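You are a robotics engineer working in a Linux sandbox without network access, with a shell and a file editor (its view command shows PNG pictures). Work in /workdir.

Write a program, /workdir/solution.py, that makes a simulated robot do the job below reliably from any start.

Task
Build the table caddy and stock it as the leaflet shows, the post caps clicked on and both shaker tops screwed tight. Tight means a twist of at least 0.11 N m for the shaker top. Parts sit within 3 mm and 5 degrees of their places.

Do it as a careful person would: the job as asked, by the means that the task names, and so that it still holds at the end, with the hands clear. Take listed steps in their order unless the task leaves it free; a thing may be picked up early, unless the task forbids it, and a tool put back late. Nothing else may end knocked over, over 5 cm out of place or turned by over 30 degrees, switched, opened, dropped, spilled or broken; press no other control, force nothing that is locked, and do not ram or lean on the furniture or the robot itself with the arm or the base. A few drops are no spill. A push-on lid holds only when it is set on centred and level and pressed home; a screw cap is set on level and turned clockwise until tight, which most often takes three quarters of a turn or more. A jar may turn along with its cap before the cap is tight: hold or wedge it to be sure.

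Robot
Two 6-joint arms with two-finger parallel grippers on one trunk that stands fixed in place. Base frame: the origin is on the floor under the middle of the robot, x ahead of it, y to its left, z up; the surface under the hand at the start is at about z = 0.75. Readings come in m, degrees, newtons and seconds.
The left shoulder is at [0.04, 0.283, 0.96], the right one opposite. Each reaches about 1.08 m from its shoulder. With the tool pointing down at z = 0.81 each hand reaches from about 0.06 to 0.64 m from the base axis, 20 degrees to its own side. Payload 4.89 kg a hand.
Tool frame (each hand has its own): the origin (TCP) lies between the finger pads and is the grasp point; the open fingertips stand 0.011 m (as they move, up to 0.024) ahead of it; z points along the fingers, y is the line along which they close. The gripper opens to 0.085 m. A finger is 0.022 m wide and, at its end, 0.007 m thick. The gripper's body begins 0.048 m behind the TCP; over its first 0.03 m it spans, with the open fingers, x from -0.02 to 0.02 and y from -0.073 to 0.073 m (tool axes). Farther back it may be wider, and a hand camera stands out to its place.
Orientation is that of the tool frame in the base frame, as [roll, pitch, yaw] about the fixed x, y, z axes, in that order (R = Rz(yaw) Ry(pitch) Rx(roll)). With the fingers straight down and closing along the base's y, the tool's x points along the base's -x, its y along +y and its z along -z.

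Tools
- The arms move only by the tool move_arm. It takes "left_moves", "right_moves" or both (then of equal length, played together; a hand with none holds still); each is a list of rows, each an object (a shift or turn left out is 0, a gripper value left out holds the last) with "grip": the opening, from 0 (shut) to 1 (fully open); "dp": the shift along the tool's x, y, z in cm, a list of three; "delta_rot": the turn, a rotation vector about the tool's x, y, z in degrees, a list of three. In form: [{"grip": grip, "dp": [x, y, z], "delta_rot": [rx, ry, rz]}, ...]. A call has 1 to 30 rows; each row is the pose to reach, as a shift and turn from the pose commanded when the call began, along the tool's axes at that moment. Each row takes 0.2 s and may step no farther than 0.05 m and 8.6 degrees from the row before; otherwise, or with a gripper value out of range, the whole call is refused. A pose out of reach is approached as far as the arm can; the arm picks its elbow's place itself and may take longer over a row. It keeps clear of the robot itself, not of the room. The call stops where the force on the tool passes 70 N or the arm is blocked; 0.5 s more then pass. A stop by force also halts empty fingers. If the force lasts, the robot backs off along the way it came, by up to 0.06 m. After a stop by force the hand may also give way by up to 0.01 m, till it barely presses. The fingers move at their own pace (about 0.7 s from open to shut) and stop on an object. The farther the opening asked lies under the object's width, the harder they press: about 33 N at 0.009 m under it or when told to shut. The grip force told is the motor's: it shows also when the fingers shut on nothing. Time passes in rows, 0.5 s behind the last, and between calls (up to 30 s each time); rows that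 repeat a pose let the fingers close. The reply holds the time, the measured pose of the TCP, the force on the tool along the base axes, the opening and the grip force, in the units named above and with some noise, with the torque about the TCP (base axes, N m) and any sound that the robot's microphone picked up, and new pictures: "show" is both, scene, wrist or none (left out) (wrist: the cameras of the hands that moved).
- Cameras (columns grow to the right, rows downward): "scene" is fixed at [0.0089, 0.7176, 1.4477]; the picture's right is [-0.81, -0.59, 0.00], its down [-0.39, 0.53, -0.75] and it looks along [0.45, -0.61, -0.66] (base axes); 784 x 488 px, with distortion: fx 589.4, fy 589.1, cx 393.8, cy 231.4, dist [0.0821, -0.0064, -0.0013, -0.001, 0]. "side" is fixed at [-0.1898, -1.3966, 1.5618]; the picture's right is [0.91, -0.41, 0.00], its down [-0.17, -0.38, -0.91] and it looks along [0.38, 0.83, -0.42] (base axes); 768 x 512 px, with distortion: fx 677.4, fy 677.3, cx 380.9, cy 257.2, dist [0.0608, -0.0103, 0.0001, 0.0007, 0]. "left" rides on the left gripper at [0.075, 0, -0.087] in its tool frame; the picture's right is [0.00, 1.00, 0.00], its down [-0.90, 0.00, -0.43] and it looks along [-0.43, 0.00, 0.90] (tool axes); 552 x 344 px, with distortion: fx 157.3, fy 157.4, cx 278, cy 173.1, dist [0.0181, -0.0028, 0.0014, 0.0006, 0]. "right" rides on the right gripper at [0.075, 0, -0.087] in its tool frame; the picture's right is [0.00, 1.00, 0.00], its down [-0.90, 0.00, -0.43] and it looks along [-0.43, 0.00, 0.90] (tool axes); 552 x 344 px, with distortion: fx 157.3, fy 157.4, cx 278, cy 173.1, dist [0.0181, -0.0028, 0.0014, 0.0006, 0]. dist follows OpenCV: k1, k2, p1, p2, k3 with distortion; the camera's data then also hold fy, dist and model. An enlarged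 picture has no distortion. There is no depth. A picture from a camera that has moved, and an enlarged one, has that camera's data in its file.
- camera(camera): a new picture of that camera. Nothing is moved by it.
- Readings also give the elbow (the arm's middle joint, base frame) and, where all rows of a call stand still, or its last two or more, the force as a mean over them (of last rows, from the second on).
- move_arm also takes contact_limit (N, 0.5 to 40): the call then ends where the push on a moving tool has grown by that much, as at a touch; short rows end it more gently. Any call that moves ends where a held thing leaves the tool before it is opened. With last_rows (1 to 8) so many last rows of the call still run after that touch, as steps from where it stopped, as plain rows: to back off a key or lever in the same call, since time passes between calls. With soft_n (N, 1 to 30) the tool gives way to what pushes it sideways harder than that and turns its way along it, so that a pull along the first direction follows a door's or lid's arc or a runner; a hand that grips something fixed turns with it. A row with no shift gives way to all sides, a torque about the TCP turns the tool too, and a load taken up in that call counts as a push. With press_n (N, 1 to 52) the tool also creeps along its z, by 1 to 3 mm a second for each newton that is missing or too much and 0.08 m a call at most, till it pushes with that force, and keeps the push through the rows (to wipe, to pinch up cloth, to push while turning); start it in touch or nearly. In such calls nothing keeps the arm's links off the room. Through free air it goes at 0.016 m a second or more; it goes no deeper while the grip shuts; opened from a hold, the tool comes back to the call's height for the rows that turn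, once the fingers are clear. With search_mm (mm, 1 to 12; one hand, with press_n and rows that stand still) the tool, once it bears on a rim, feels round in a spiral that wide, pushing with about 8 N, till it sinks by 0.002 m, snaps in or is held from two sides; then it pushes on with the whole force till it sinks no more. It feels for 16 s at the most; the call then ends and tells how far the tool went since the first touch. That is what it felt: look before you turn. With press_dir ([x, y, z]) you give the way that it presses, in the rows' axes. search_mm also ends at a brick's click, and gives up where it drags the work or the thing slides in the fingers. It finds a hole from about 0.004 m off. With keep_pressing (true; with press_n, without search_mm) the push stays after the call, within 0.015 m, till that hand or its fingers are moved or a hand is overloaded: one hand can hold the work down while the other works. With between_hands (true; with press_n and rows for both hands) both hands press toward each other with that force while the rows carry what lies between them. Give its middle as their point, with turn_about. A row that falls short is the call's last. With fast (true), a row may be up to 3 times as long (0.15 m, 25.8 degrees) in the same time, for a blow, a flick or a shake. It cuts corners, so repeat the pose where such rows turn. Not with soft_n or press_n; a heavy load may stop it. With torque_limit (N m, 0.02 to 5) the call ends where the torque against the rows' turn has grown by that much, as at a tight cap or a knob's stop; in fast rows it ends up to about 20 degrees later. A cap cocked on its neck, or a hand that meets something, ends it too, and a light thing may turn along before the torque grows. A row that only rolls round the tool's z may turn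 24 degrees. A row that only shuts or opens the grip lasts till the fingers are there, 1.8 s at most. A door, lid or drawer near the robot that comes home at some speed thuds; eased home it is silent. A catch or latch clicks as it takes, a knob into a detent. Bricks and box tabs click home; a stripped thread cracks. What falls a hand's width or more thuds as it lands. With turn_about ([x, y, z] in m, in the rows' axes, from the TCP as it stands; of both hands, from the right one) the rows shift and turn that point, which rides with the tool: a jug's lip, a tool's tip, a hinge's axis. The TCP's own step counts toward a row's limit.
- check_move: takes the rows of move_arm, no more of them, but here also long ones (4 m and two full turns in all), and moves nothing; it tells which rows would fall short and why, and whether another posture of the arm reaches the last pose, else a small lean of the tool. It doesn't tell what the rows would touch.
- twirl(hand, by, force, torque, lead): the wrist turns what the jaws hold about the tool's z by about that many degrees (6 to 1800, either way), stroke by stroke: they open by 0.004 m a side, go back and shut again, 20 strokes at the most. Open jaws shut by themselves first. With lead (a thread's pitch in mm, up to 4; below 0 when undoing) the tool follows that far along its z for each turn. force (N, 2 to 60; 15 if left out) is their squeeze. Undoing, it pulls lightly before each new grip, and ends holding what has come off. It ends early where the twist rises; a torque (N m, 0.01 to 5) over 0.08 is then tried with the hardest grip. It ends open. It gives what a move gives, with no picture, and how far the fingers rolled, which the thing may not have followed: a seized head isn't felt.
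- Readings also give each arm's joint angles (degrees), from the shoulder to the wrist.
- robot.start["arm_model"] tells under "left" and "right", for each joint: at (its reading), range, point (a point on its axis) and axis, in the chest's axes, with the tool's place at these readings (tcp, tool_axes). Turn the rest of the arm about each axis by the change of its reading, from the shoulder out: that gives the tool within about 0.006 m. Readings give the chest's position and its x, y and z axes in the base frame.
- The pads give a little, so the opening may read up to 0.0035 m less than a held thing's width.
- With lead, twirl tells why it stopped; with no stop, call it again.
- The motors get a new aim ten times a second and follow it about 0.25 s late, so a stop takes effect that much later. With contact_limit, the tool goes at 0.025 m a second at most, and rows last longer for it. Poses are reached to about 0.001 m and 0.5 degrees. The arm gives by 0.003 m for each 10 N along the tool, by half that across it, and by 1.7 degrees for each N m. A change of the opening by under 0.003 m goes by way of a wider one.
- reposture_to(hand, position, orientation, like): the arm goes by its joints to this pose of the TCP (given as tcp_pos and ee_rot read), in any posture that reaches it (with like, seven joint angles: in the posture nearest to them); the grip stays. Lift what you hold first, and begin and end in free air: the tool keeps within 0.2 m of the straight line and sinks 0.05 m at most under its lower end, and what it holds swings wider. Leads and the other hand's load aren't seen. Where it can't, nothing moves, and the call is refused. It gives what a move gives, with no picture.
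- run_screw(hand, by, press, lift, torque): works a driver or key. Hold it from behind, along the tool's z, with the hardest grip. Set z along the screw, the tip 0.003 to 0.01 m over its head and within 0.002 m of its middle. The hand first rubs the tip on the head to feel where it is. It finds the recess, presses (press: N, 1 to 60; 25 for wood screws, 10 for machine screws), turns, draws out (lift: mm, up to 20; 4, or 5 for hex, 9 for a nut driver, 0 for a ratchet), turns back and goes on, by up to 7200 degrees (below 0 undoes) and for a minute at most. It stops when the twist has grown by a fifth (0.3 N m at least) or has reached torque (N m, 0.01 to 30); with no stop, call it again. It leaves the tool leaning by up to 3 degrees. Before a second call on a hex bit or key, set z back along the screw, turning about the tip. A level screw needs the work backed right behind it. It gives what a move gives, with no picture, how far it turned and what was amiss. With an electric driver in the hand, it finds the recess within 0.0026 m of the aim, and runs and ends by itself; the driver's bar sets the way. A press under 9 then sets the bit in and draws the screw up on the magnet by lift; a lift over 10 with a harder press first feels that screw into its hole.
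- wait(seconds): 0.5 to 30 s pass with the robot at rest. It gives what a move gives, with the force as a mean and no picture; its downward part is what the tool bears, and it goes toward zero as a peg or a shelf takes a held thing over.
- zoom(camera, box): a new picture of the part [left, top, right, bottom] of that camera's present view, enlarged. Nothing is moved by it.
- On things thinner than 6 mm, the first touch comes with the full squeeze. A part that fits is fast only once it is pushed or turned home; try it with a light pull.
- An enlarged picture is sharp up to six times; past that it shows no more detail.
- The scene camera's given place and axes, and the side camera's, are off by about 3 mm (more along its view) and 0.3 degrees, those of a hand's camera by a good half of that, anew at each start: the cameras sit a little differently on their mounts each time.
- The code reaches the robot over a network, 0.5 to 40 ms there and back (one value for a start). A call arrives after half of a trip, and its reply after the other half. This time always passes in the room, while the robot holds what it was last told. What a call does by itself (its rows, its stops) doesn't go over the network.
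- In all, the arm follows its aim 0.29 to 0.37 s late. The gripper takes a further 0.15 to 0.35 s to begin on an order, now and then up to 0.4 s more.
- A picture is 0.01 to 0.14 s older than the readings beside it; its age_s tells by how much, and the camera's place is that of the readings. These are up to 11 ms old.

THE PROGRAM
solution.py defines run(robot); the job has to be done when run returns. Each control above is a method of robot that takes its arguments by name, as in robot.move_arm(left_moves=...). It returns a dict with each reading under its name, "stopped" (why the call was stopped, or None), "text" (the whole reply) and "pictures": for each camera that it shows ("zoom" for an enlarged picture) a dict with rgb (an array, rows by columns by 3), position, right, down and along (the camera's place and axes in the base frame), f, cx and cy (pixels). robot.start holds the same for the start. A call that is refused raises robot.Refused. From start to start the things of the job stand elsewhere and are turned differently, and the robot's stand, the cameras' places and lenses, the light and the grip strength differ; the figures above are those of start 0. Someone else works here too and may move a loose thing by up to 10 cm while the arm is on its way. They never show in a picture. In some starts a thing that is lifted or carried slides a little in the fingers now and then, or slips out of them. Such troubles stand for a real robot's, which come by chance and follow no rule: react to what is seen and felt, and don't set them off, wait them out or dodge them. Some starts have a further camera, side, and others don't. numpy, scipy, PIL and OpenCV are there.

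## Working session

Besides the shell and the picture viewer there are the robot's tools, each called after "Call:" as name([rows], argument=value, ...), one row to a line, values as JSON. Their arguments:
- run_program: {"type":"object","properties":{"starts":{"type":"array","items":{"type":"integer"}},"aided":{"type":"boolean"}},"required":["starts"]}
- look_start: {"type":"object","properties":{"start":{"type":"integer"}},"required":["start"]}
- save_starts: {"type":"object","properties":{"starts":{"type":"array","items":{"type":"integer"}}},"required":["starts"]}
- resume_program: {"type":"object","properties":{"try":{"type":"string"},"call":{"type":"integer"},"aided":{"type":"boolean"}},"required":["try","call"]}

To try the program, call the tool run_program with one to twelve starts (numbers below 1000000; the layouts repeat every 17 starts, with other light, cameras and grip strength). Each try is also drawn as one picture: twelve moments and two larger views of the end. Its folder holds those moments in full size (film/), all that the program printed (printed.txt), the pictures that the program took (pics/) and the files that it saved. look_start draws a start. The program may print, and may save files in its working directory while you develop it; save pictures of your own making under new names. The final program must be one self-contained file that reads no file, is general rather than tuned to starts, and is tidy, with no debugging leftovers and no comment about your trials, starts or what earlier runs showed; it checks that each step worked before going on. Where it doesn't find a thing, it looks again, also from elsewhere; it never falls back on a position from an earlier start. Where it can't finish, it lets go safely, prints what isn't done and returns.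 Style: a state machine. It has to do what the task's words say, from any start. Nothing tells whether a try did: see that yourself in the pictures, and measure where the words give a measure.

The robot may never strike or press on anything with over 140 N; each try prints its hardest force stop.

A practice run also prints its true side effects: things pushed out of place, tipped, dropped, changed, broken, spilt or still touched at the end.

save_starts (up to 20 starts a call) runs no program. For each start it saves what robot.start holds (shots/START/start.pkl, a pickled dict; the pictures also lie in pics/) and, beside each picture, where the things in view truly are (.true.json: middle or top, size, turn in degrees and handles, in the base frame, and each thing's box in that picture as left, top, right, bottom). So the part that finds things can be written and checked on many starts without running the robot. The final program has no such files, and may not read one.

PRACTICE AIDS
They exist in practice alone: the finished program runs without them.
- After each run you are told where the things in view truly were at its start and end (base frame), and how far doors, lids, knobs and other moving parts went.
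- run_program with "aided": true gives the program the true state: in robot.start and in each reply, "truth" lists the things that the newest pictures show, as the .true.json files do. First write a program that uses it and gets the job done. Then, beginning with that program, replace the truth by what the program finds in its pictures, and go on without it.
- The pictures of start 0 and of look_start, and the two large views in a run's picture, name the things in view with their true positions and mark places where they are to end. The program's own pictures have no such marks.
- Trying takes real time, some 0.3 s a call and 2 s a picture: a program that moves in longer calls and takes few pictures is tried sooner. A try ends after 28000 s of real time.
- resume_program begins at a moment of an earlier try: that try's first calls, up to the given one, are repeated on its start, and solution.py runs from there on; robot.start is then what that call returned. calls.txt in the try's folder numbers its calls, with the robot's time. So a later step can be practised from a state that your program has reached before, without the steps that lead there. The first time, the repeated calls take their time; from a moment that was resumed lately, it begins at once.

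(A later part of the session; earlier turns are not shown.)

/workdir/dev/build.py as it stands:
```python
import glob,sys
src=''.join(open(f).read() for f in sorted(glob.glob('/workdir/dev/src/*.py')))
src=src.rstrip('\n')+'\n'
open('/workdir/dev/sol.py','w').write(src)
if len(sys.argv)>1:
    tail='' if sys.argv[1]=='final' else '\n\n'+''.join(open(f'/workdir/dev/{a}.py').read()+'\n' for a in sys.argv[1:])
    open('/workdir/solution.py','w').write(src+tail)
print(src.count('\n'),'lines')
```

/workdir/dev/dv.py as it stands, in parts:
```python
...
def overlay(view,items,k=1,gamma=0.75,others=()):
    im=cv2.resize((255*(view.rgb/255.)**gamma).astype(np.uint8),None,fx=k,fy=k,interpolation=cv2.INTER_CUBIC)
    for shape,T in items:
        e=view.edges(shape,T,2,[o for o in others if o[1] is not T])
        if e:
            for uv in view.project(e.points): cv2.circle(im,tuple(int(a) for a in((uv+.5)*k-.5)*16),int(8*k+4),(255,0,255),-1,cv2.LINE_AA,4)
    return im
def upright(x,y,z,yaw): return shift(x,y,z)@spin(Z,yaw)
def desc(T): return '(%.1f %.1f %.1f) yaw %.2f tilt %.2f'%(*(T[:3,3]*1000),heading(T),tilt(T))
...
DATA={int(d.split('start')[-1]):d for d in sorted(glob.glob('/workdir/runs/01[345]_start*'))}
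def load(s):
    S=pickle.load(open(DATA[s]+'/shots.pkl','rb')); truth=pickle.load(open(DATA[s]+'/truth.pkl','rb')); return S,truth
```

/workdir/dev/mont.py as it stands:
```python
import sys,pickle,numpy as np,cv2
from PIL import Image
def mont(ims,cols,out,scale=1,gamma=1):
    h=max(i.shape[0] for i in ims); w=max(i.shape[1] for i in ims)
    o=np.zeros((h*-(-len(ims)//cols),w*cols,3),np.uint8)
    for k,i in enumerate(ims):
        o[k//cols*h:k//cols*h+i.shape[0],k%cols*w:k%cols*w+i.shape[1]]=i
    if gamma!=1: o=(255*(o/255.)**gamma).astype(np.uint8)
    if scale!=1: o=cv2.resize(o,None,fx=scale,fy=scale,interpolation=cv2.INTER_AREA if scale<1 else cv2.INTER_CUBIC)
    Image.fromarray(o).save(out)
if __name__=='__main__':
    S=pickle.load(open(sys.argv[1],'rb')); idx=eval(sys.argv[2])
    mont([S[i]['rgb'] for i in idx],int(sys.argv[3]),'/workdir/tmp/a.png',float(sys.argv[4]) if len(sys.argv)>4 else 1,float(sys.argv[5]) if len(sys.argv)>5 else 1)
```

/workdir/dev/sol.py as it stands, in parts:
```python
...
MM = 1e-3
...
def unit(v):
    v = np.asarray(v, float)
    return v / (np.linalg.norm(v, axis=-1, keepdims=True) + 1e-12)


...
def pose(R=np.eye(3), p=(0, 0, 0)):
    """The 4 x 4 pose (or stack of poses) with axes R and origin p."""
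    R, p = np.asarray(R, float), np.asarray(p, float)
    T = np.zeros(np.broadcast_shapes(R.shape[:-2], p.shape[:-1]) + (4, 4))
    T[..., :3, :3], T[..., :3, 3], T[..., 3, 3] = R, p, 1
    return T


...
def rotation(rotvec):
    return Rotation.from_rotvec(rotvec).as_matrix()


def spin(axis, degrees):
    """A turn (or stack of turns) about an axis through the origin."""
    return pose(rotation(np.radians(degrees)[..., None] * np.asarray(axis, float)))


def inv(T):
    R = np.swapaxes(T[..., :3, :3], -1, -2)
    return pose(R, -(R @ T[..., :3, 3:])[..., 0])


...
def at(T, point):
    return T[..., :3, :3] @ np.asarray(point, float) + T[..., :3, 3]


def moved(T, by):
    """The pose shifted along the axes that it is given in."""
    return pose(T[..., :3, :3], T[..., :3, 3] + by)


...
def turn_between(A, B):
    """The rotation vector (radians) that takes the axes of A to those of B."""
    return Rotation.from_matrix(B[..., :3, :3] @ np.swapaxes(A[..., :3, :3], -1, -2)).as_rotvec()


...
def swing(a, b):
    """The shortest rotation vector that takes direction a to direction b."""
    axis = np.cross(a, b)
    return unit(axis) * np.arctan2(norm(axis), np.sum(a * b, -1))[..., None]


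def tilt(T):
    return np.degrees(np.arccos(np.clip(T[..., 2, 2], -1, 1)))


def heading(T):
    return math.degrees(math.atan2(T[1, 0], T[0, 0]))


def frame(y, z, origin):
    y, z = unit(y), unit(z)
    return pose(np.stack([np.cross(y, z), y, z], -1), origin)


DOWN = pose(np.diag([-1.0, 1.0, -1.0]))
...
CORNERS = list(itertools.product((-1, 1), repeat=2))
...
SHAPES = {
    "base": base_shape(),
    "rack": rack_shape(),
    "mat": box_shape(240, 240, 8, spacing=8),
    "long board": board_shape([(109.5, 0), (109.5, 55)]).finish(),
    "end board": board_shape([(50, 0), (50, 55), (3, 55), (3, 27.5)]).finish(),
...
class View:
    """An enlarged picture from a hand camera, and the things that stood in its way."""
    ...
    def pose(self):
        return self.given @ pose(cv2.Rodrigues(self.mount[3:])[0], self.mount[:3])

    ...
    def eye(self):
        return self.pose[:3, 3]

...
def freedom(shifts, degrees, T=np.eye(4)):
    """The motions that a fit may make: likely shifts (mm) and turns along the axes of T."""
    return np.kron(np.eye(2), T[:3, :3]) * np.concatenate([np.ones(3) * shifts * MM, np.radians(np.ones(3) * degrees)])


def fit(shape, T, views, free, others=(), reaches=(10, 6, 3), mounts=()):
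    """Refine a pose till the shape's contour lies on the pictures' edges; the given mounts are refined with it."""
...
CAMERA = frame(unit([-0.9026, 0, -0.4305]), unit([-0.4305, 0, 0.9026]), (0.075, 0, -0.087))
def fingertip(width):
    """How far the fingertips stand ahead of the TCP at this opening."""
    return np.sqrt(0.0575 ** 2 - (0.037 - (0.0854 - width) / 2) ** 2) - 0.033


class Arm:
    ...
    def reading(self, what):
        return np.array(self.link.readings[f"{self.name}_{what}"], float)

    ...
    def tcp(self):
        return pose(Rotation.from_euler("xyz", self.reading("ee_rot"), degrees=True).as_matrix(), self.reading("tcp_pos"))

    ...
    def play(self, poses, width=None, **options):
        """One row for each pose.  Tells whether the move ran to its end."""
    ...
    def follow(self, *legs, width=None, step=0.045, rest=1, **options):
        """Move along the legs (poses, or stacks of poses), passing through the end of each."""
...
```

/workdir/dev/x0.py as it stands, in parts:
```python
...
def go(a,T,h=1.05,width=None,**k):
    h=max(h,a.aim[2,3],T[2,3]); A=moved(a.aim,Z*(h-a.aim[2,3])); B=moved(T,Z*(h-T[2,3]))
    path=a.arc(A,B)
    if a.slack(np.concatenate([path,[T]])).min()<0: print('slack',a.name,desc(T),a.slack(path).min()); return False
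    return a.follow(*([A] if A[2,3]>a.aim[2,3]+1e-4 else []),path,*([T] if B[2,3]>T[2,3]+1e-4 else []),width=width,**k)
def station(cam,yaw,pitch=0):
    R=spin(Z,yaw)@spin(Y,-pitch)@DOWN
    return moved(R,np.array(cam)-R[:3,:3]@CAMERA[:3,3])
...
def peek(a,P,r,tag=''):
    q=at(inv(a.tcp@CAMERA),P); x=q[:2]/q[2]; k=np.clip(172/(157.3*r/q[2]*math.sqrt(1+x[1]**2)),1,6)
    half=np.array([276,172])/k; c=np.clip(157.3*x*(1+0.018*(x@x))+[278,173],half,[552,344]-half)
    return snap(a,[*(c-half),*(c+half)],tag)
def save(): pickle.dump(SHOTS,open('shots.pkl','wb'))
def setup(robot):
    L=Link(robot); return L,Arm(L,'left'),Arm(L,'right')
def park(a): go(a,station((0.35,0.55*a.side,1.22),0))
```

View /workdir/tmp/a.png

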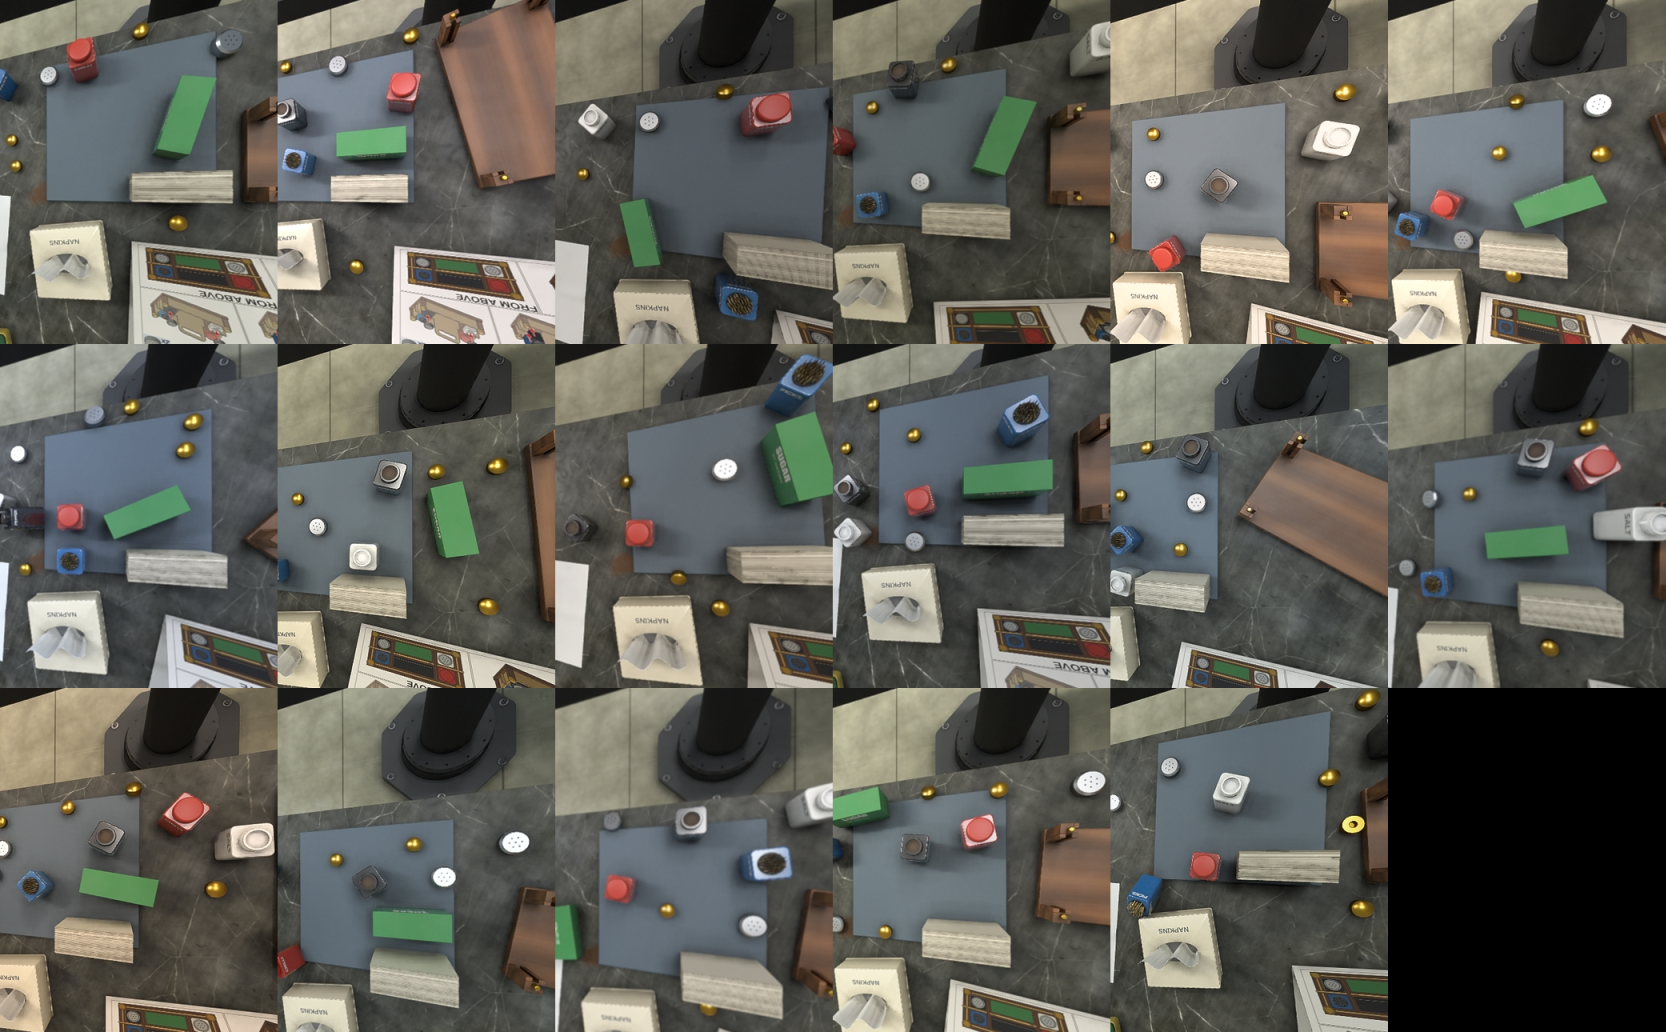

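```bash
cd /workdir; cat >> dev/dv.py <<'EOF'
def calibrated(s,verbose=False):
    S,truth=load(s); M={'left':np.zeros(6),'right':np.zeros(6)}
    V=[View(p,M[p['hand']]) for p in S]
    for v,p in zip(V,S): v.tag=p['tag']; v.hand=p['hand']; v.tcp=p['tcp']
    b=truth[0]; T=upright(*b['centre'][:2],.75,b['yaw'])
    f=fit(SHAPES['base'],T,[v for v in V if v.tag=='base'],freedom(3,(0.01,0.01,2)),reaches=(16,10,6,4,3,2),mounts=list(M.values()))
    return V,truth,M,f
EOF
cat > tmp/t1.py <<'EOF'
import sys; sys.path.insert(0,'/workdir/dev')
from dv import *
for s in sorted(DATA):
    V,truth,M,f=calibrated(s); out='%d %s sup %.2f'%(s,desc(f.pose),f.support)
    for h in M:
        m0=M[h].copy(); M[h][:]=0
        g=fit(SHAPES['base'],f.pose,[v for v in V if v.tag=='base' and v.hand==h],freedom(3,(0.01,0.01,2)),reaches=(16,10,6,4,3,2),mounts=[M[h]])
        out+=' | %s %.2f'%((g.pose-f.pose)[:3,3]*1000,heading(g.pose)-heading(f.pose))
        M[h][:]=m0
    d=[]
    for v in V:
        if v.tag=='base':
            g=fit(SHAPES['base'],f.pose,[v],freedom(3,(0.01,0.01,2)),reaches=(4,3,2)); d.append([*(g.pose-f.pose)[:3,3]*1000,heading(g.pose)-heading(f.pose)])
    print(out,'single rms',np.sqrt(np.mean(np.square(d),0)))
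EOF
python3 tmp/t1.py
```

```text
0 (481.1 124.2 748.9) yaw -90.41 tilt 0.00 sup 0.51 | [-1.26  0.2   2.74] -0.03 | [ 0.34 -0.18 -1.48] 0.01 single rms [0.65 0.86 1.01 0.08]
18 (389.0 -6.6 748.8) yaw 13.42 tilt 0.01 sup 0.52 | [ 0.51 -0.29  2.65] -0.04 | [-0.77  0.37 -1.98] 0.07 single rms [0.68 0.34 0.5  0.08]
19 (593.0 179.7 750.1) yaw -94.46 tilt 0.00 sup 0.56 | [-1.54  0.99  0.29] 0.08 | [ 0.12  0.08 -1.72] -0.02 single rms [1.01 0.92 0.95 0.08]
20 (488.6 96.1 747.1) yaw -90.19 tilt 0.01 sup 0.57 | [0.48 0.18 0.57] 0.07 | [-0.45 -0.3   0.56] -0.11 single rms [0.4  0.42 0.9  0.1 ]
21 (613.1 83.5 748.5) yaw 90.09 tilt 0.01 sup 0.55 | [-0.72  0.35 -1.33] -0.02 | [ 0.41 -0.53  0.2 ] -0.29 single rms [0.47 0.74 1.32 0.09]
22 (532.5 117.5 744.5) yaw 15.52 tilt 0.02 sup 0.50 | [-0.2   0.37  3.38] -0.16 | [ 0.96 -0.61  1.94] -0.18 single rms [0.77 0.43 0.31 0.1 ]
23 (486.6 136.0 746.6) yaw -41.04 tilt 0.01 sup 0.55 | [ 0.01 -0.21 -0.75] 0.11 | [-0.3   1.34 -0.5 ] 0.10 single rms [0.42 0.91 0.74 0.13]
24 (522.9 89.4 749.5) yaw 4.13 tilt 0.01 sup 0.59 | [ 0.04 -0.24 -3.08] 0.10 | [-0.77  0.69 -1.14] 0.20 single rms [0.74 0.58 0.71 0.03]
25 (515.6 185.3 750.9) yaw -89.92 tilt 0.01 sup 0.55 | [ 0.19 -0.34  0.07] -0.05 | [-0.9   1.05 -1.65] -0.15 single rms [0.54 1.03 1.56 0.12]
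26 (445.0 125.2 746.4) yaw -88.57 tilt 0.02 sup 0.53 | [-0.15 -0.46 -0.43] -0.07 | [ 0.65  1.42 -0.42] -0.19 single rms [0.62 0.79 1.69 0.12]
27 (514.2 -11.5 751.6) yaw 57.76 tilt 0.01 sup 0.56 | [-1.18  0.23  0.23] 0.06 | [ 0.19 -0.07 -1.53] -0.02 single rms [0.62 0.62 0.39 0.04]
28 (551.4 147.7 750.0) yaw -90.73 tilt 0.01 sup 0.50 | [-1.37 -0.78 -0.89] -0.00 | [0.33 0.22 0.43] -0.19 single rms [0.86 0.83 1.2  0.08]
29 (530.6 103.5 750.1) yaw 0.02 tilt 0.01 sup 0.58 | [-0.43  0.36 -2.21] -0.18 | [ 0.39 -0.35 -0.11] 0.12 single rms [0.49 0.28 0.28 0.09]
30 (633.7 112.2 747.1) yaw -100.19 tilt 0.02 sup 0.58 | [ 0.1  -0.43  0.86] -0.02 | [0.05 0.71 0.14] -0.14 single rms [0.28 0.55 1.35 0.07]
31 (627.1 131.9 749.6) yaw -97.37 tilt 0.00 sup 0.53 | [0.27 0.1  0.3 ] 0.01 | [-1.35  0.12 -1.13] -0.21 single rms [0.73 0.94 1.81 0.09]
32 (535.0 84.8 751.9) yaw -93.87 tilt 0.01 sup 0.57 | [-0.48  0.28 -2.63] -0.01 | [ 0.45 -0.37 -1.82] -0.08 single rms [0.38 0.58 1.06 0.06]
33 (468.0 135.8 750.6) yaw 92.24 tilt 0.01 sup 0.56 | [ 0.   -0.62 -1.11] -0.01 | [0.11 0.8  0.57] -0.20 single rms [0.23 0.61 1.17 0.06]
```

```bash
cd /workdir; cat > tmp/t1.py <<'EOF'
import sys; sys.path.insert(0,'/workdir/dev')
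from dv import *
for s in (0,25,31):
    V,truth,M,f=calibrated(s); S,_=load(s); print(s,M['left']*1000,M['right']*1000)
    for v,p in zip(V,S):
        if v.tag=='base':
            g=fit(SHAPES['base'],f.pose,[v],freedom(3,(1,1,2)),reaches=(4,3,2,2)); 
            print(v.hand,(g.pose-f.pose)[:3,3]*1000,np.degrees(turn_between(f.pose,g.pose)),'sup %.2f'%g.support,'age',p['age_s'],'f',p['f'],((v.tcp@CAMERA)[:3,3]-v.given[:3,3])*1000,np.degrees(turn_between(v.tcp@CAMERA,v.given)))
V,truth,M,f=calibrated(25)
mont([overlay(v,[(SHAPES['base'],f.pose)]) for v in V if v.tag=='base'][:6],3,'tmp/a.png')
EOF
python3 tmp/t1.py; sed -n 18,34p runs/014_start25/calls.txt | cut -c1-200
```

```text
0 [ 1.36  3.89  5.52  5.21 -3.63  2.63] [ 0.82  0.17 -1.95 -0.6  -2.55  2.92]
left [ 0.16  0.16 -0.47] [-0.11 -0.2  -0.01] sup 0.55 age 0.109 f 336.7 [0.55 0.48 0.13] [-0.02 -0.06  0.03]
left [-0.19 -0.01 -0.03] [ 0.01  0.19 -0.01] sup 0.59 age 0.117 f 333.8 [ 0.8   0.59 -0.  ] [-0.06 -0.    0.07]
left [-0.98  1.8  -1.8 ] [-0.18 -0.49 -0.04] sup 0.64 age 0.119 f 370.4 [ 0.74  0.4  -0.  ] [-0.08 -0.03  0.05]
left [-1.08 -1.03 -1.14] [ 0.24 -0.4  -0.01] sup 0.68 age 0.137 f 372.9 [ 0.62  0.35 -0.17] [-0.05  0.    0.08]
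right [ 0.21 -0.13  0.33] [-0.07 -0.25 -0.04] sup 0.63 age 0.124 f 336.3 [-0.65  0.89  0.13] [-0.12 -0.01  0.07]
right [ 0.51 -0.47 -1.28] [-0.3  -0.16 -0.03] sup 0.72 age 0.136 f 371.7 [-0.93  0.85  0.03] [-0.09 -0.05  0.07]
right [ 0.6  -0.47 -0.61] [-0.17 -0.66 -0.02] sup 0.65 age 0.112 f 370.9 [-0.83  1.05 -0.27] [-0.09 -0.06  0.11]
25 [ 1.13  0.54  0.19 -7.12  1.03 -3.16] [-1.95  3.36  0.43  1.99  3.34 -5.42]
left [ 0.19 -0.06  0.34] [ 0.09 -0.17 -0.01] sup 0.61 age 0.029 f 335.5 [-0.65  0.2  -0.37] [0.03 0.04 0.02]
left [ 0.19 -0.09 -0.  ] [ 0.06 -0.26 -0.05] sup 0.64 age 0.024 f 336.0 [-0.65  0.07  0.43] [ 0.04 -0.03  0.06]
left [ 0.14  0.17 -2.05] [ 0.39 -0.48 -0.08] sup 0.69 age 0.026 f 372.9 [-0.56  0.    0.06] [-0.02  0.02 -0.  ]
left [ 0.69 -0.61 -1.63] [-0.17 -0.32 -0.1 ] sup 0.72 age 0.047 f 372.6 [-0.74 -0.2   0.3 ] [ 0.02  0.03 -0.  ]
right [ 0.07  0.52 -0.59] [ 0.25 -0.06  0.09] sup 0.60 age 0.041 f 337.5 [ 0.5  -1.22  0.3 ] [0.05 0.06 0.03]
right [-1.17 -0.9  -2.79] [-0.18 -0.39  0.08] sup 0.69 age 0.034 f 371.7 [ 0.61 -1.15 -0.03] [0.04 0.   0.04]
right [-0.18  2.3  -1.9 ] [-0.41 -0.4   0.12] sup 0.63 age 0.041 f 371.2 [ 0.5  -1.05  0.03] [0.03 0.03 0.04]
31 [ 0.24 -1.39  0.9   3.34  1.2  -2.46] [-1.38  0.92  1.    8.11  3.82  2.72]
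left [ 0.29 -0.09 -0.24] [-0.09 -0.34  0.03] sup 0.58 age 0.055 f 337.0 [-0.35 -0.47  0.17] [-0.01  0.1   0.01]
left [0.11 0.08 0.11] [ 0.04 -0.13 -0.02] sup 0.64 age 0.056 f 337.7 [-0.45 -0.52  0.27] [-0.02  0.09 -0.05]
left [ 0.69  0.48 -2.16] [ 0.33 -0.28  0.07] sup 0.65 age 0.031 f 370.4 [-0.4 -0.6  0.3] [-0.04  0.04  0.01]
left [ 0.24 -0.3  -1.36] [-0.18 -0.38  0.08] sup 0.72 age 0.027 f 371.7 [-0.38 -0.85  0.33] [-0.04  0.09 -0.  ]
right [-0.17  0.23 -0.72] [ 0.33  0.03 -0.09] sup 0.59 age 0.032 f 335.5 [ 1.3  -0.32 -0.  ] [ 0.    0.06 -0.04]
right [-1.03 -1.79 -2.94] [-0.07 -0.57 -0.01] sup 0.60 age 0.04 f 370.7 [ 1.23 -0.75 -0.03] [-0.03  0.07 -0.05]
right [-1.39  1.4  -2.69] [-0.46 -0.13 -0.03] sup 0.60 age 0.036 f 372.9 [ 1.27 -0.55  0.23] [ 0.04  0.06 -0.03]
18 21.0 s move_arm
19 24.6 s move_arm
20 24.6 s zoom
21 26.9 s move_arm
22 26.9 s zoom
23 28.2 s move_arm
24 28.2 s zoom
25 29.5 s move_arm
26 29.5 s zoom
27 30.8 s move_arm
28 30.8 s zoom
29 32.1 s move_arm
30 32.1 s zoom
31 33.4 s move_arm
32 33.4 s zoom
33 34.7 s move_arm
34 34.7 s zoom
```

View /workdir/tmp/a.png

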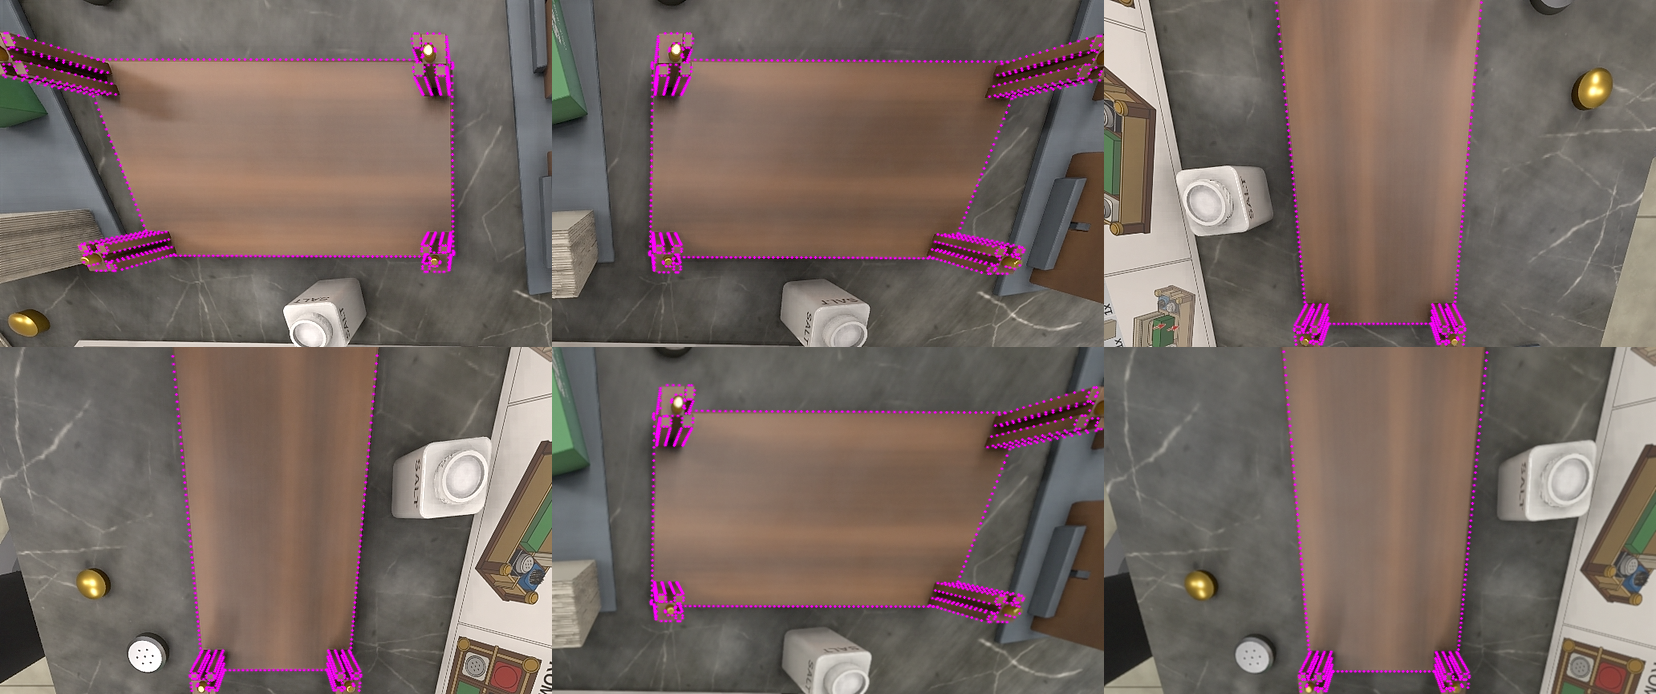

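```bash
cd /workdir; cat > tmp/t2.py <<'EOF'
import sys; sys.path.insert(0,'/workdir/dev')
from dv import *
P=np.array([(a*.114,b*.0545,z) for a,b in CORNERS for z in(.075,.045)])
def st(yaw,pitch,roll,d,off=0,aim=0):
    R=spin(Z,yaw)@spin(Y,-pitch)@spin(X,roll)@DOWN
    ray=R[:3,:3]@unit([-math.tan(math.radians(aim)),math.tan(math.radians(off)),1]); c=np.array([0,0,.07])-d*ray
    return moved(R,c-R[:3,:3]@CAMERA[:3,3])@CAMERA
def J(C):
    q=(P-C[:3,3])@C[:3,:3]; rows=[]
    for n in np.eye(2):
        pull=np.column_stack([np.tile(n,(len(q),1)),-(q[:,:2]@n)/q[:,2]])*950/q[:,2:]
        w=pull@C[:3,:3].T
        rows.append(np.hstack([w,np.cross(P,w)[:,2:],-pull,-np.cross(q,pull)]))
    return np.vstack(rows)
def W(j): 
    m=j[:,4:]*np.array([1e-4]*3+[2e-4]*3); return np.linalg.inv(0.4**2*np.eye(len(j))+m@m.T)
def ev(name,S):
    H=np.diag(1/np.array([1,1,.001,1]+[.002]*3+[.003]*3)**2)
    for s in S: j=J(st(*s)); H=H+j.T@W(j)@j
    C=np.linalg.inv(H); j=J(st(0,0,0,.22,0,10)); A=j[:,:4]; G=np.linalg.solve(A.T@A,A.T@j[:,4:]); E=np.sqrt(np.diag(G@C[4:,4:]@G.T))
    print(name,'base',np.sqrt(np.diag(C))[:4]*[1e3,1e3,1e3,110],'remeasure',E*[1e3,1e3,1e3,110])
ev('2 opp',[(90,0,0,.22),(-90,0,0,.22)])
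ev('3 vert',[(90,0,0,.22),(-90,0,0,.22),(0,0,0,.22)])
ev('2 opp off',[(90,0,0,.25,35),(-90,0,0,.25,-35)])
ev('2 opp off same',[(90,0,0,.25,35),(-90,0,0,.25,35)])
ev('3 off',[(90,0,0,.25,35),(-90,0,0,.25,-35),(0,0,0,.22,0,10)])
ev('3 off b',[(90,0,0,.22),(0,0,0,.25,35),(0,0,0,.25,-35)])
ev('4 off',[(90,0,0,.22),(-90,0,0,.22),(0,0,0,.25,35),(0,0,0,.25,-35)])
ev('3 tilt',[(90,30,0,.22),(-90,30,0,.22),(0,0,0,.22,0,10)])
ev('3 tilt b',[(80,30,0,.22),(-80,30,0,.22),(0,30,0,.22)])
ev('3 roll',[(90,0,25,.22),(-90,0,-25,.22),(0,0,0,.22,0,10)])
ev('4 mix',[(80,30,0,.22),(-80,30,0,.22),(0,0,0,.25,35),(0,0,0,.25,-35)])
ev('3 90 only',[(0,30,0,.22),(70,0,0,.25,35),(70,0,0,.25,-35)])
EOF
python3 tmp/t2.py
```

```text
2 opp base [0.08 0.08 0.89 0.33] remeasure [0.09 0.14 0.9  0.33]
3 vert base [0.07 0.07 0.89 0.33] remeasure [0.07 0.14 0.9  0.33]
2 opp off base [0.08 0.44 0.89 0.33] remeasure [0.09 0.14 0.9  0.33]
2 opp off same base [0.08 0.08 0.89 0.32] remeasure [0.43 0.14 0.9  0.32]
3 off base [0.07 0.11 0.89 0.09] remeasure [0.07 0.07 0.9  0.09]
3 off b base [0.1  0.1  0.89 0.07] remeasure [0.1  0.1  0.9  0.06]
4 off base [0.07 0.07 0.89 0.07] remeasure [0.07 0.07 0.9  0.06]
3 tilt base [0.08 0.07 0.29 0.17] remeasure [0.13 0.09 0.27 0.16]
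3 tilt b base [0.07 0.07 0.89 0.33] remeasure [0.45 0.15 0.78 0.29]
3 roll base [0.13 0.07 0.33 0.14] remeasure [0.08 0.08 0.35 0.15]
4 mix base [0.08 0.07 0.24 0.06] remeasure [0.11 0.08 0.23 0.06]
3 90 only base [0.26 0.36 0.88 0.06] remeasure [0.26 0.36 0.88 0.06]
```

```bash
cd /workdir; cat >> dev/x0.py <<'EOF'
def aimed(P,yaw,pitch,d,off=0,aim=0):
    R=spin(Z,yaw)@spin(Y,-pitch)@DOWN
    ray=R[:3,:3]@unit([-math.tan(math.radians(aim)),math.tan(math.radians(off)),1])
    return moved(R,np.array(P)-d*ray-R[:3,:3]@CAMERA[:3,3])
def posts(a,B):
    return [peek(a,at(B,np.array([i*114,j*54.5,60])*MM),0.03,'post') for i,j in CORNERS]
def creep(a,way,dist,step,limit,**k):
    n=max(1,round(dist/step)); return not a.play([moved(a.aim,np.array(way)*dist*(i+1)/n) for i in range(n)],contact_limit=limit,**k)
EOF
cat > dev/x2.py <<'EOF'
def run(robot):
    L,l,r=setup(robot); B=upright(.4798,.1246,.75,-90.4); c=at(B,(0,0,.07))
    for a,o in ((l,r),(r,l)):
        park(o); V=[]
        for s in ((80,30,.22,0),(-80,30,.22,0),(0,0,.25,35),(0,0,.25,-35),(90,0,.25,35),(90,0,.25,-20)):
            if go(a,aimed(c,*s),h=1.03,rest=2): V+=posts(a,B)
        f=fit(SHAPES['base'],B,V,freedom((3,3,1),(.01,.01,2)),reaches=(16,10,6,4,3,3),mounts=[a.mount]); print(a.name,len(V),desc(f.pose),f.support,a.mount*1000)
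    park(l); a=r
    for tag,P,rad in (('top1',(.318,-.018,.762),.035),('top2',(.315,-.268,.762),.035),('cap',(.427,-.363,.757),.025),('chilli',(.312,-.217,.8),.06),('picks',(.319,-.377,.79),.06),('salt',(.353,.069,.79),.06),('carton',(.428,-.081,.79),.08),('wad',(.525,-.095,.81),.09)):
        for s in ((0,0,.24 if rad>.05 else .21,0),(90,40,.24,0),(-90,40,.24,0),(160,40,.24,0)):
            T=aimed(P,*s)
            if T[2,3]>0.885 and go(a,T,h=1.0,rest=2): peek(a,P,rad,tag)
    for s in ((0,0,.4,0),(0,0,.4,25),(90,20,.4,0)):
        if go(a,aimed((.42,-.145,.758),*s),h=1.0,rest=2): peek(a,(.42,-.145,.758),.16,'mat')
    save()
    for yaw,depths in ((0,(3,6,9,12,16,22,30,36,40,44,48,54)),(90,(3,20,36,42,48,54))):
        w=.04; y=-.72; go(a,station((0,0,0),yaw)[:3,:3].tolist() and pose(station((0,0,0),yaw)[:3,:3],(.42,y,.8)),h=1.0,width=w); w=a.width; last=None
        for d in depths:
            T=pose(a.aim[:3,:3],(.42,a.aim[1,3],.75-d*MM+fingertip(w))); a.follow(T)
            if last is None:
                creep(a,Y,.2,.003,2); a.follow(moved(a.aim,-Y*.008))
            creep(a,Y,.04,.0006,2); last=a.tcp
            print('yaw',yaw,'depth %.1f y %.1f w %.1f'%((.75-last[2,3]+fingertip(w))*1e3,last[1,3]*1e3,a.width*1e3),a.reading('contact_force'))
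            a.follow(moved(a.aim,-Y*(.008 if d<30 else .016)))
        a.follow(moved(a.aim,Z*.15))
EOF
python3 dev/build.py x0 x2
```

```text
586 lines
```

Call:
run_program(starts=[0], aided=true)

```text
start 0: the program ran to its end; ended at 389 s after 194 calls; force stops 0; side effects: none; picture: runs/016_start0/film.png
truly, at the start (base frame, m): caddy base middle [0.48, 0.125, 0.791], turned -90.0 degrees; handle board middle [0.438, 0.48, 0.833], turned -5.0 degrees; long board middle [0.435, 0.44, 0.785], turned -5.0 degrees; end board middle [0.36, 0.359, 0.785], turned -5.0 degrees; cross divider middle [0.357, 0.316, 0.785], turned -5.0 degrees; long board middle [0.431, 0.397, 0.785], turned -5.0 degrees; end board middle [0.496, 0.349, 0.785], turned -5.0 degrees; cross divider middle [0.492, 0.306, 0.785], turned -5.0 degrees; salt pot middle [0.353, 0.069, 0.789], turned 111.0 degrees; pepper pot middle [0.343, 0.198, 0.789], turned 100.0 degrees; chilli pot middle [0.312, -0.217, 0.797], turned -173.0 degrees; toothpick pot middle [0.319, -0.377, 0.79], turned 61.0 degrees; sugar sachet carton middle [0.428, -0.081, 0.792], turned -16.0 degrees; cream napkin wad middle [0.525, -0.095, 0.81], turned -90.0 degrees; post cap middle [0.582, -0.079, 0.757], turned 101.0 degrees; post cap middle [0.427, -0.363, 0.757], turned -73.0 degrees
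truly, at the end (base frame, m): caddy base middle [0.48, 0.125, 0.791], turned -90.0 degrees; handle board middle [0.438, 0.48, 0.833], turned -5.0 degrees; long board middle [0.435, 0.44, 0.785], turned -5.0 degrees; end board middle [0.36, 0.359, 0.785], turned -5.0 degrees; cross divider middle [0.357, 0.316, 0.785], turned -5.0 degrees; long board middle [0.431, 0.397, 0.785], turned -5.0 degrees; end board middle [0.496, 0.349, 0.785], turned -5.0 degrees; cross divider middle [0.492, 0.306, 0.785], turned -5.0 degrees; salt pot middle [0.353, 0.069, 0.789], turned 111.0 degrees; pepper pot middle [0.343, 0.198, 0.789], turned 100.0 degrees; chilli pot middle [0.312, -0.217, 0.797], turned -173.0 degrees; toothpick pot middle [0.319, -0.377, 0.79], turned 61.0 degrees; sugar sachet carton middle [0.428, -0.081, 0.792], turned -16.0 degrees; cream napkin wad middle [0.525, -0.095, 0.81], turned -90.0 degrees; post cap middle [0.582, -0.079, 0.757], turned 101.0 degrees; post cap middle [0.427, -0.363, 0.757], turned -73.0 degrees
left 24 (479.8 124.7 749.9) yaw -90.25 tilt 0.03 0.6059928715302848 [ 1.12513679  0.86148501  3.45106356 -3.47925438 -1.80924404  0.3023623 ]
right 24 (481.2 124.1 749.2) yaw -90.20 tilt 0.03 0.6178178932340866 [-0.48130626 -0.24067711 -0.93755685 -1.18500536  1.45267533  1.68519264]
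slack right (465.4 -377.0 922.4) yaw -20.00 tilt 140.00 -6.250383035318919
slack right (357.4 -391.0 955.4) yaw -20.00 tilt 140.00 -9.489045240461934
yaw 0 depth 2.7 y -656.9 w 39.4 [-0.1 -1.7  0.1]
yaw 0 depth 6.0 y -658.2 w 39.4 [ 0.2 -0.8  0.2]
yaw 0 depth 9.3 y -662.6 w 39.4 [ 0.4 -0.2 -0.1]
yaw 0 depth 11.7 y -663.3 w 39.4 [-0.1 -1.6 -0.1]
yaw 0 depth 16.4 y -663.3 w 39.4 [ 0.2 -1.2 -0.5]
yaw 0 depth 22.1 y -663.3 w 39.4 [ 0.2 -1.4 -0.4]
yaw 0 depth 30.2 y -663.7 w 39.4 [ 0.  -0.6 -0.4]
yaw 0 depth 35.8 y -664.3 w 39.4 [ 0.1 -0.9  0.4]
yaw 0 depth 39.6 y -666.5 w 39.4 [-0.1 -0.5  0.1]
yaw 0 depth 43.9 y -674.9 w 39.4 [-0.5  0.   0.2]
yaw 0 depth 48.1 y -681.1 w 39.4 [-0.3 -0.6 -0.1]
yaw 0 depth 54.0 y -683.1 w 39.4 [ 0.2 -0.3  0.9]
yaw 90 depth 3.4 y -641.2 w 39.4 [-0.8 -0.2 -0.9]
yaw 90 depth 20.0 y -641.1 w 39.4 [-0.4 -1.   0.2]
yaw 90 depth 36.7 y -640.9 w 39.4 [ 0.7 -0.7  0.4]
yaw 90 depth 41.5 y -643.2 w 39.4 [ 0.1 -0.6 -0.4]
yaw 90 depth 48.2 y -644.5 w 39.4 [-0.3 -0.1 -0.2]
yaw 90 depth 53.7 y -645.3 w 39.4 [-0.5  0.3  0.1]
```

```bash
cd /workdir; cat runs/016_start0/printed.txt
```

```text
left 24 (479.8 124.7 749.9) yaw -90.25 tilt 0.03 0.6059928715302848 [ 1.12513679  0.86148501  3.45106356 -3.47925438 -1.80924404  0.3023623 ]
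right 24 (481.2 124.1 749.2) yaw -90.20 tilt 0.03 0.6178178932340866 [-0.48130626 -0.24067711 -0.93755685 -1.18500536  1.45267533  1.68519264]
slack right (465.4 -377.0 922.4) yaw -20.00 tilt 140.00 -6.250383035318919
slack right (357.4 -391.0 955.4) yaw -20.00 tilt 140.00 -9.489045240461934
yaw 0 depth 2.7 y -656.9 w 39.4 [-0.1 -1.7  0.1]
yaw 0 depth 6.0 y -658.2 w 39.4 [ 0.2 -0.8  0.2]
yaw 0 depth 9.3 y -662.6 w 39.4 [ 0.4 -0.2 -0.1]
yaw 0 depth 11.7 y -663.3 w 39.4 [-0.1 -1.6 -0.1]
yaw 0 depth 16.4 y -663.3 w 39.4 [ 0.2 -1.2 -0.5]
yaw 0 depth 22.1 y -663.3 w 39.4 [ 0.2 -1.4 -0.4]
yaw 0 depth 30.2 y -663.7 w 39.4 [ 0.  -0.6 -0.4]
yaw 0 depth 35.8 y -664.3 w 39.4 [ 0.1 -0.9  0.4]
yaw 0 depth 39.6 y -666.5 w 39.4 [-0.1 -0.5  0.1]
yaw 0 depth 43.9 y -674.9 w 39.4 [-0.5  0.   0.2]
yaw 0 depth 48.1 y -681.1 w 39.4 [-0.3 -0.6 -0.1]
yaw 0 depth 54.0 y -683.1 w 39.4 [ 0.2 -0.3  0.9]
yaw 90 depth 3.4 y -641.2 w 39.4 [-0.8 -0.2 -0.9]
yaw 90 depth 20.0 y -641.1 w 39.4 [-0.4 -1.   0.2]
yaw 90 depth 36.7 y -640.9 w 39.4 [ 0.7 -0.7  0.4]
yaw 90 depth 41.5 y -643.2 w 39.4 [ 0.1 -0.6 -0.4]
yaw 90 depth 48.2 y -644.5 w 39.4 [-0.3 -0.1 -0.2]
yaw 90 depth 53.7 y -645.3 w 39.4 [-0.5  0.3  0.1]
```

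```bash
cd /workdir; cat > tmp/t2.py <<'EOF'
import sys; sys.path.insert(0,'/workdir/dev')
from dv import *
np.set_printoptions(precision=2)
S=pickle.load(open('runs/016_start0/shots.pkl','rb'))[::4]+load(0)[0][:16:3]
for p in S:
    G=frame(p['down'],p['along'],p['position']); C=p['tcp']@CAMERA
    print(p['hand'],p['tag'],p['tcp'][:3,3],'%4.0f %3.0f'%(heading(p['tcp']),tilt(p['tcp'])),(C-G)[:3,3]*1000,np.degrees(turn_between(G,C)))
print(list(S[0]['along']),list(S[0]['position']))
EOF
python3 tmp/t2.py
```

```text
left post [0.48 0.12 0.97] -100 150 [ 0.55  0.46 -0.16] [ 0.14  0.05 -0.08]
left post [0.48 0.13 0.97]  100 150 [0.48 0.21 0.45] [ 0.12 -0.02 -0.07]
left post [ 0.55 -0.02  0.94]  180 180 [ 0.35  0.23 -0.03] [ 0.07 -0.03 -0.05]
left post [0.55 0.27 0.94]  180 180 [0.86 0.01 0.39] [ 0.09  0.03 -0.05]
left post [0.62 0.2  0.94]  -90 180 [0.1 0.2 0.4] [ 0.05 -0.01 -0.07]
left post [0.4  0.2  0.97]  -90 180 [0.4 0.3 0.1] [ 0.07 -0.01 -0.1 ]
right post [0.48 0.12 0.97] -100 150 [-0.79  0.77 -0.03] [ 0.11  0.06 -0.07]
right post [0.48 0.13 0.97]  100 150 [-1.09  0.5  -0.15] [ 0.06  0.01 -0.02]
right post [ 0.56 -0.02  0.94] -180 180 [-0.85  0.64  0.23] [ 0.12  0.02 -0.04]
right post [0.55 0.27 0.94] -180 180 [-1.15  0.85  0.37] [ 0.08 -0.02 -0.09]
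right post [0.62 0.2  0.94]  -90 180 [-0.74  0.75  0.13] [ 0.05  0.03 -0.07]
right post [0.39 0.2  0.97]  -90 180 [-0.64  0.95  0.13] [ 0.05  0.04 -0.08]
right top1 [ 0.32 -0.06  0.93]  -90 140 [-0.8   1.16  0.03] [ 0.08  0.02 -0.05]
right top2 [ 0.32 -0.23  0.93]   90 140 [-0.59  0.34 -0.07] [ 0.01 -0.02 -0.06]
right chilli [ 0.39 -0.22  0.95] -180 180 [-0.95  1.   -0.33] [ 0.12 -0.04 -0.09]
right picks [ 0.39 -0.38  0.94]  180 180 [-0.7   0.61 -0.2 ] [ 0.12 -0.01 -0.1 ]
right salt [0.35 0.03 0.95]  -90 140 [-0.9   0.92  0.04] [ 0.11 -0.   -0.07]
right carton [ 0.43 -0.12  0.96]  -90 140 [-0.64  1.29  0.04] [ 0.13  0.04 -0.01]
right wad [ 0.52 -0.14  0.97]  -90 140 [-0.81  0.92  0.44] [ 0.08 -0.01 -0.08]
right mat [ 0.5  -0.31  1.03]  180 180 [-0.5   0.6  -0.16] [ 0.08  0.   -0.07]
left survey [0.53 0.15 1.15]  -90 180 [0.58 0.2  0.1 ] [ 0.12 -0.01 -0.05]
left survey [0.53 0.4  1.15]  -90 180 [0.35 0.4  0.5 ] [ 0.05 -0.04 -0.05]
left survey [0.53 0.63 1.15]  -90 180 [0.3 0.5 0.1] [ 0.04  0.06 -0.04]
right survey [ 0.53 -0.16  1.15]   90 180 [-0.92  0.6  -0.  ] [ 0.07  0.02 -0.1 ]
right survey [ 0.53 -0.39  1.15]   90 180 [-0.85  0.6  -0.1 ] [ 0.09 -0.01 -0.01]
right survey [ 0.53 -0.64  1.15]   90 180 [-0.85  0.8  -0.  ] [ 0.07  0.02 -0.03]
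[np.float64(0.141), np.float64(0.8107), np.float64(-0.5682)] [np.float64(0.4618), np.float64(0.0146), np.float64(1.0099)]
```

```bash
cd /workdir; cat > tmp/t2.py <<'EOF'
import sys; sys.path.insert(0,'/workdir/dev')
from dv import *
S=pickle.load(open('runs/016_start0/shots.pkl','rb'))
for h in('left','right'):
  P=[p for p in S if p['hand']==h]; G=np.array([frame(p['down'],p['along'],p['position']) for p in P]); C=np.array([p['tcp']@CAMERA for p in P])
  dp=(C-G)[:,:3,3].mean(0); dr=turn_between(G,C).mean(0)
  for name,poses in (('given',G),('given+dp',moved(G,dp)),('given+dp+dr',pose(rotation(dr)@G[:,:3,:3],G[:,:3,3]+dp)),('tcp',C)):
    m=np.zeros(6); V=[View(p,m) for p in P if p['tag']=='post']
    for v,T in zip(V,poses): v.given=T
    f=fit(SHAPES['base'],upright(.48,.125,.75,-90.3),V,freedom((3,3,2),(1,1,2)),reaches=(16,10,6,4,3,3),mounts=[m])
    d=[]
    for k in range(0,24,4):
        g=fit(SHAPES['base'],f.pose,V[k:k+4],freedom(3,(.001,.001,2)),reaches=(4,3,3)); d.append([*(g.pose-f.pose)[:3,3]*1000,np.radians(heading(g.pose)-heading(f.pose))*110])
    print(h,name,desc(f.pose),np.degrees(swing(Z,f.pose[:3,2]))[:2],'%.3f'%f.support,m*1000,np.sqrt(np.mean(np.square(d),0)))
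EOF
python3 tmp/t2.py
```

```text
left given (479.9 124.7 750.0) yaw -90.25 tilt 0.13 [-0.03 -0.13] 0.607 [ 1.2   0.65  3.29 -4.63 -2.09  0.27] [0.07 0.2  0.34 0.11]
left given+dp (480.4 124.9 750.2) yaw -90.25 tilt 0.13 [-0.03 -0.13] 0.607 [ 1.2   0.65  3.29 -4.63 -2.09  0.27] [0.07 0.19 0.34 0.11]
left given+dp+dr (480.3 125.4 750.2) yaw -90.28 tilt 0.12 [ 0.07 -0.1 ] 0.600 [ 1.08  0.75  3.01 -4.61 -0.99 -0.33] [0.12 0.23 0.36 0.13]
left tcp (480.4 125.2 750.2) yaw -90.32 tilt 0.17 [ 0.09 -0.15] 0.589 [ 1.1   0.32  3.23 -5.75 -1.91  0.35] [0.18 0.24 0.33 0.12]
right given (481.3 124.0 749.2) yaw -90.21 tilt 0.13 [-0.05 -0.12] 0.617 [-0.42 -0.45 -1.03 -2.16  1.21  1.65] [0.09 0.21 0.29 0.14]
right given+dp (480.4 124.8 749.3) yaw -90.21 tilt 0.13 [-0.05 -0.12] 0.617 [-0.42 -0.45 -1.03 -2.16  1.21  1.65] [0.09 0.21 0.29 0.14]
right given+dp+dr (480.3 125.3 749.4) yaw -90.26 tilt 0.16 [ 0.07 -0.14] 0.635 [-0.29 -0.55 -1.24 -2.87  1.24  0.87] [0.08 0.16 0.25 0.14]
right tcp (480.3 125.4 749.8) yaw -90.22 tilt 0.14 [ 0.08 -0.11] 0.618 [-0.19 -0.2  -1.29 -2.26  1.37  0.22] [0.1  0.27 0.4  0.12]
```

```bash
cd /workdir; cat > tmp/t2.py <<'EOF'
import sys; sys.path.insert(0,'/workdir/dev')
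from dv import *
exec(open('dev/x0.py').read())
A=[]
for s in sorted(DATA):
    S,_=load(s)
    for h,sl,sd,ys in(('left',slice(0,8),1,np.arange(8)*0.08+0.08),('right',slice(8,16),-1,-np.arange(8)*0.08)):
        P=S[sl]; G=np.array([frame(p['down'],p['along'],p['position']) for p in P]); C=np.array([p['tcp']@CAMERA for p in P]); K=np.array([station((0.53,y,1.24),90*sd)@CAMERA for y in ys])
        A.append([*(C-K)[:,:3,3].mean(0)*1e3,*np.degrees(turn_between(K,C)).mean(0),*(G-K)[:,:3,3].mean(0)*1e3,*np.degrees(turn_between(K,G)).mean(0)])
A=np.array(A); D=A[:,:6]-A[:,6:]
print('std tcp-cmd',A[:,:6].std(0),'std given-cmd',A[:,6:].std(0),'std tcp-given',D.std(0))
print('slope of tcp-cmd on diff',[round(np.polyfit(D[:,k],A[:,k],1)[0],2) for k in range(6)])
print('corr L/R',[round(np.corrcoef(D[::2,k],D[1::2,k])[0,1],2) for k in range(6)])
EOF
python3 tmp/t2.py
```

```text
std tcp-cmd [0.57 4.02 0.63 0.12 0.13 0.13] std given-cmd [0.78 4.16 0.65 0.13 0.13 0.13] std tcp-given [0.6  0.68 0.1  0.05 0.04 0.06]
slope of tcp-cmd on diff [np.float64(0.11), np.float64(-0.77), np.float64(-0.26), np.float64(-0.07), np.float64(0.41), np.float64(0.28)]
corr L/R [np.float64(-0.57), np.float64(-0.2), np.float64(0.67), np.float64(0.82), np.float64(0.89), np.float64(0.86)]
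```

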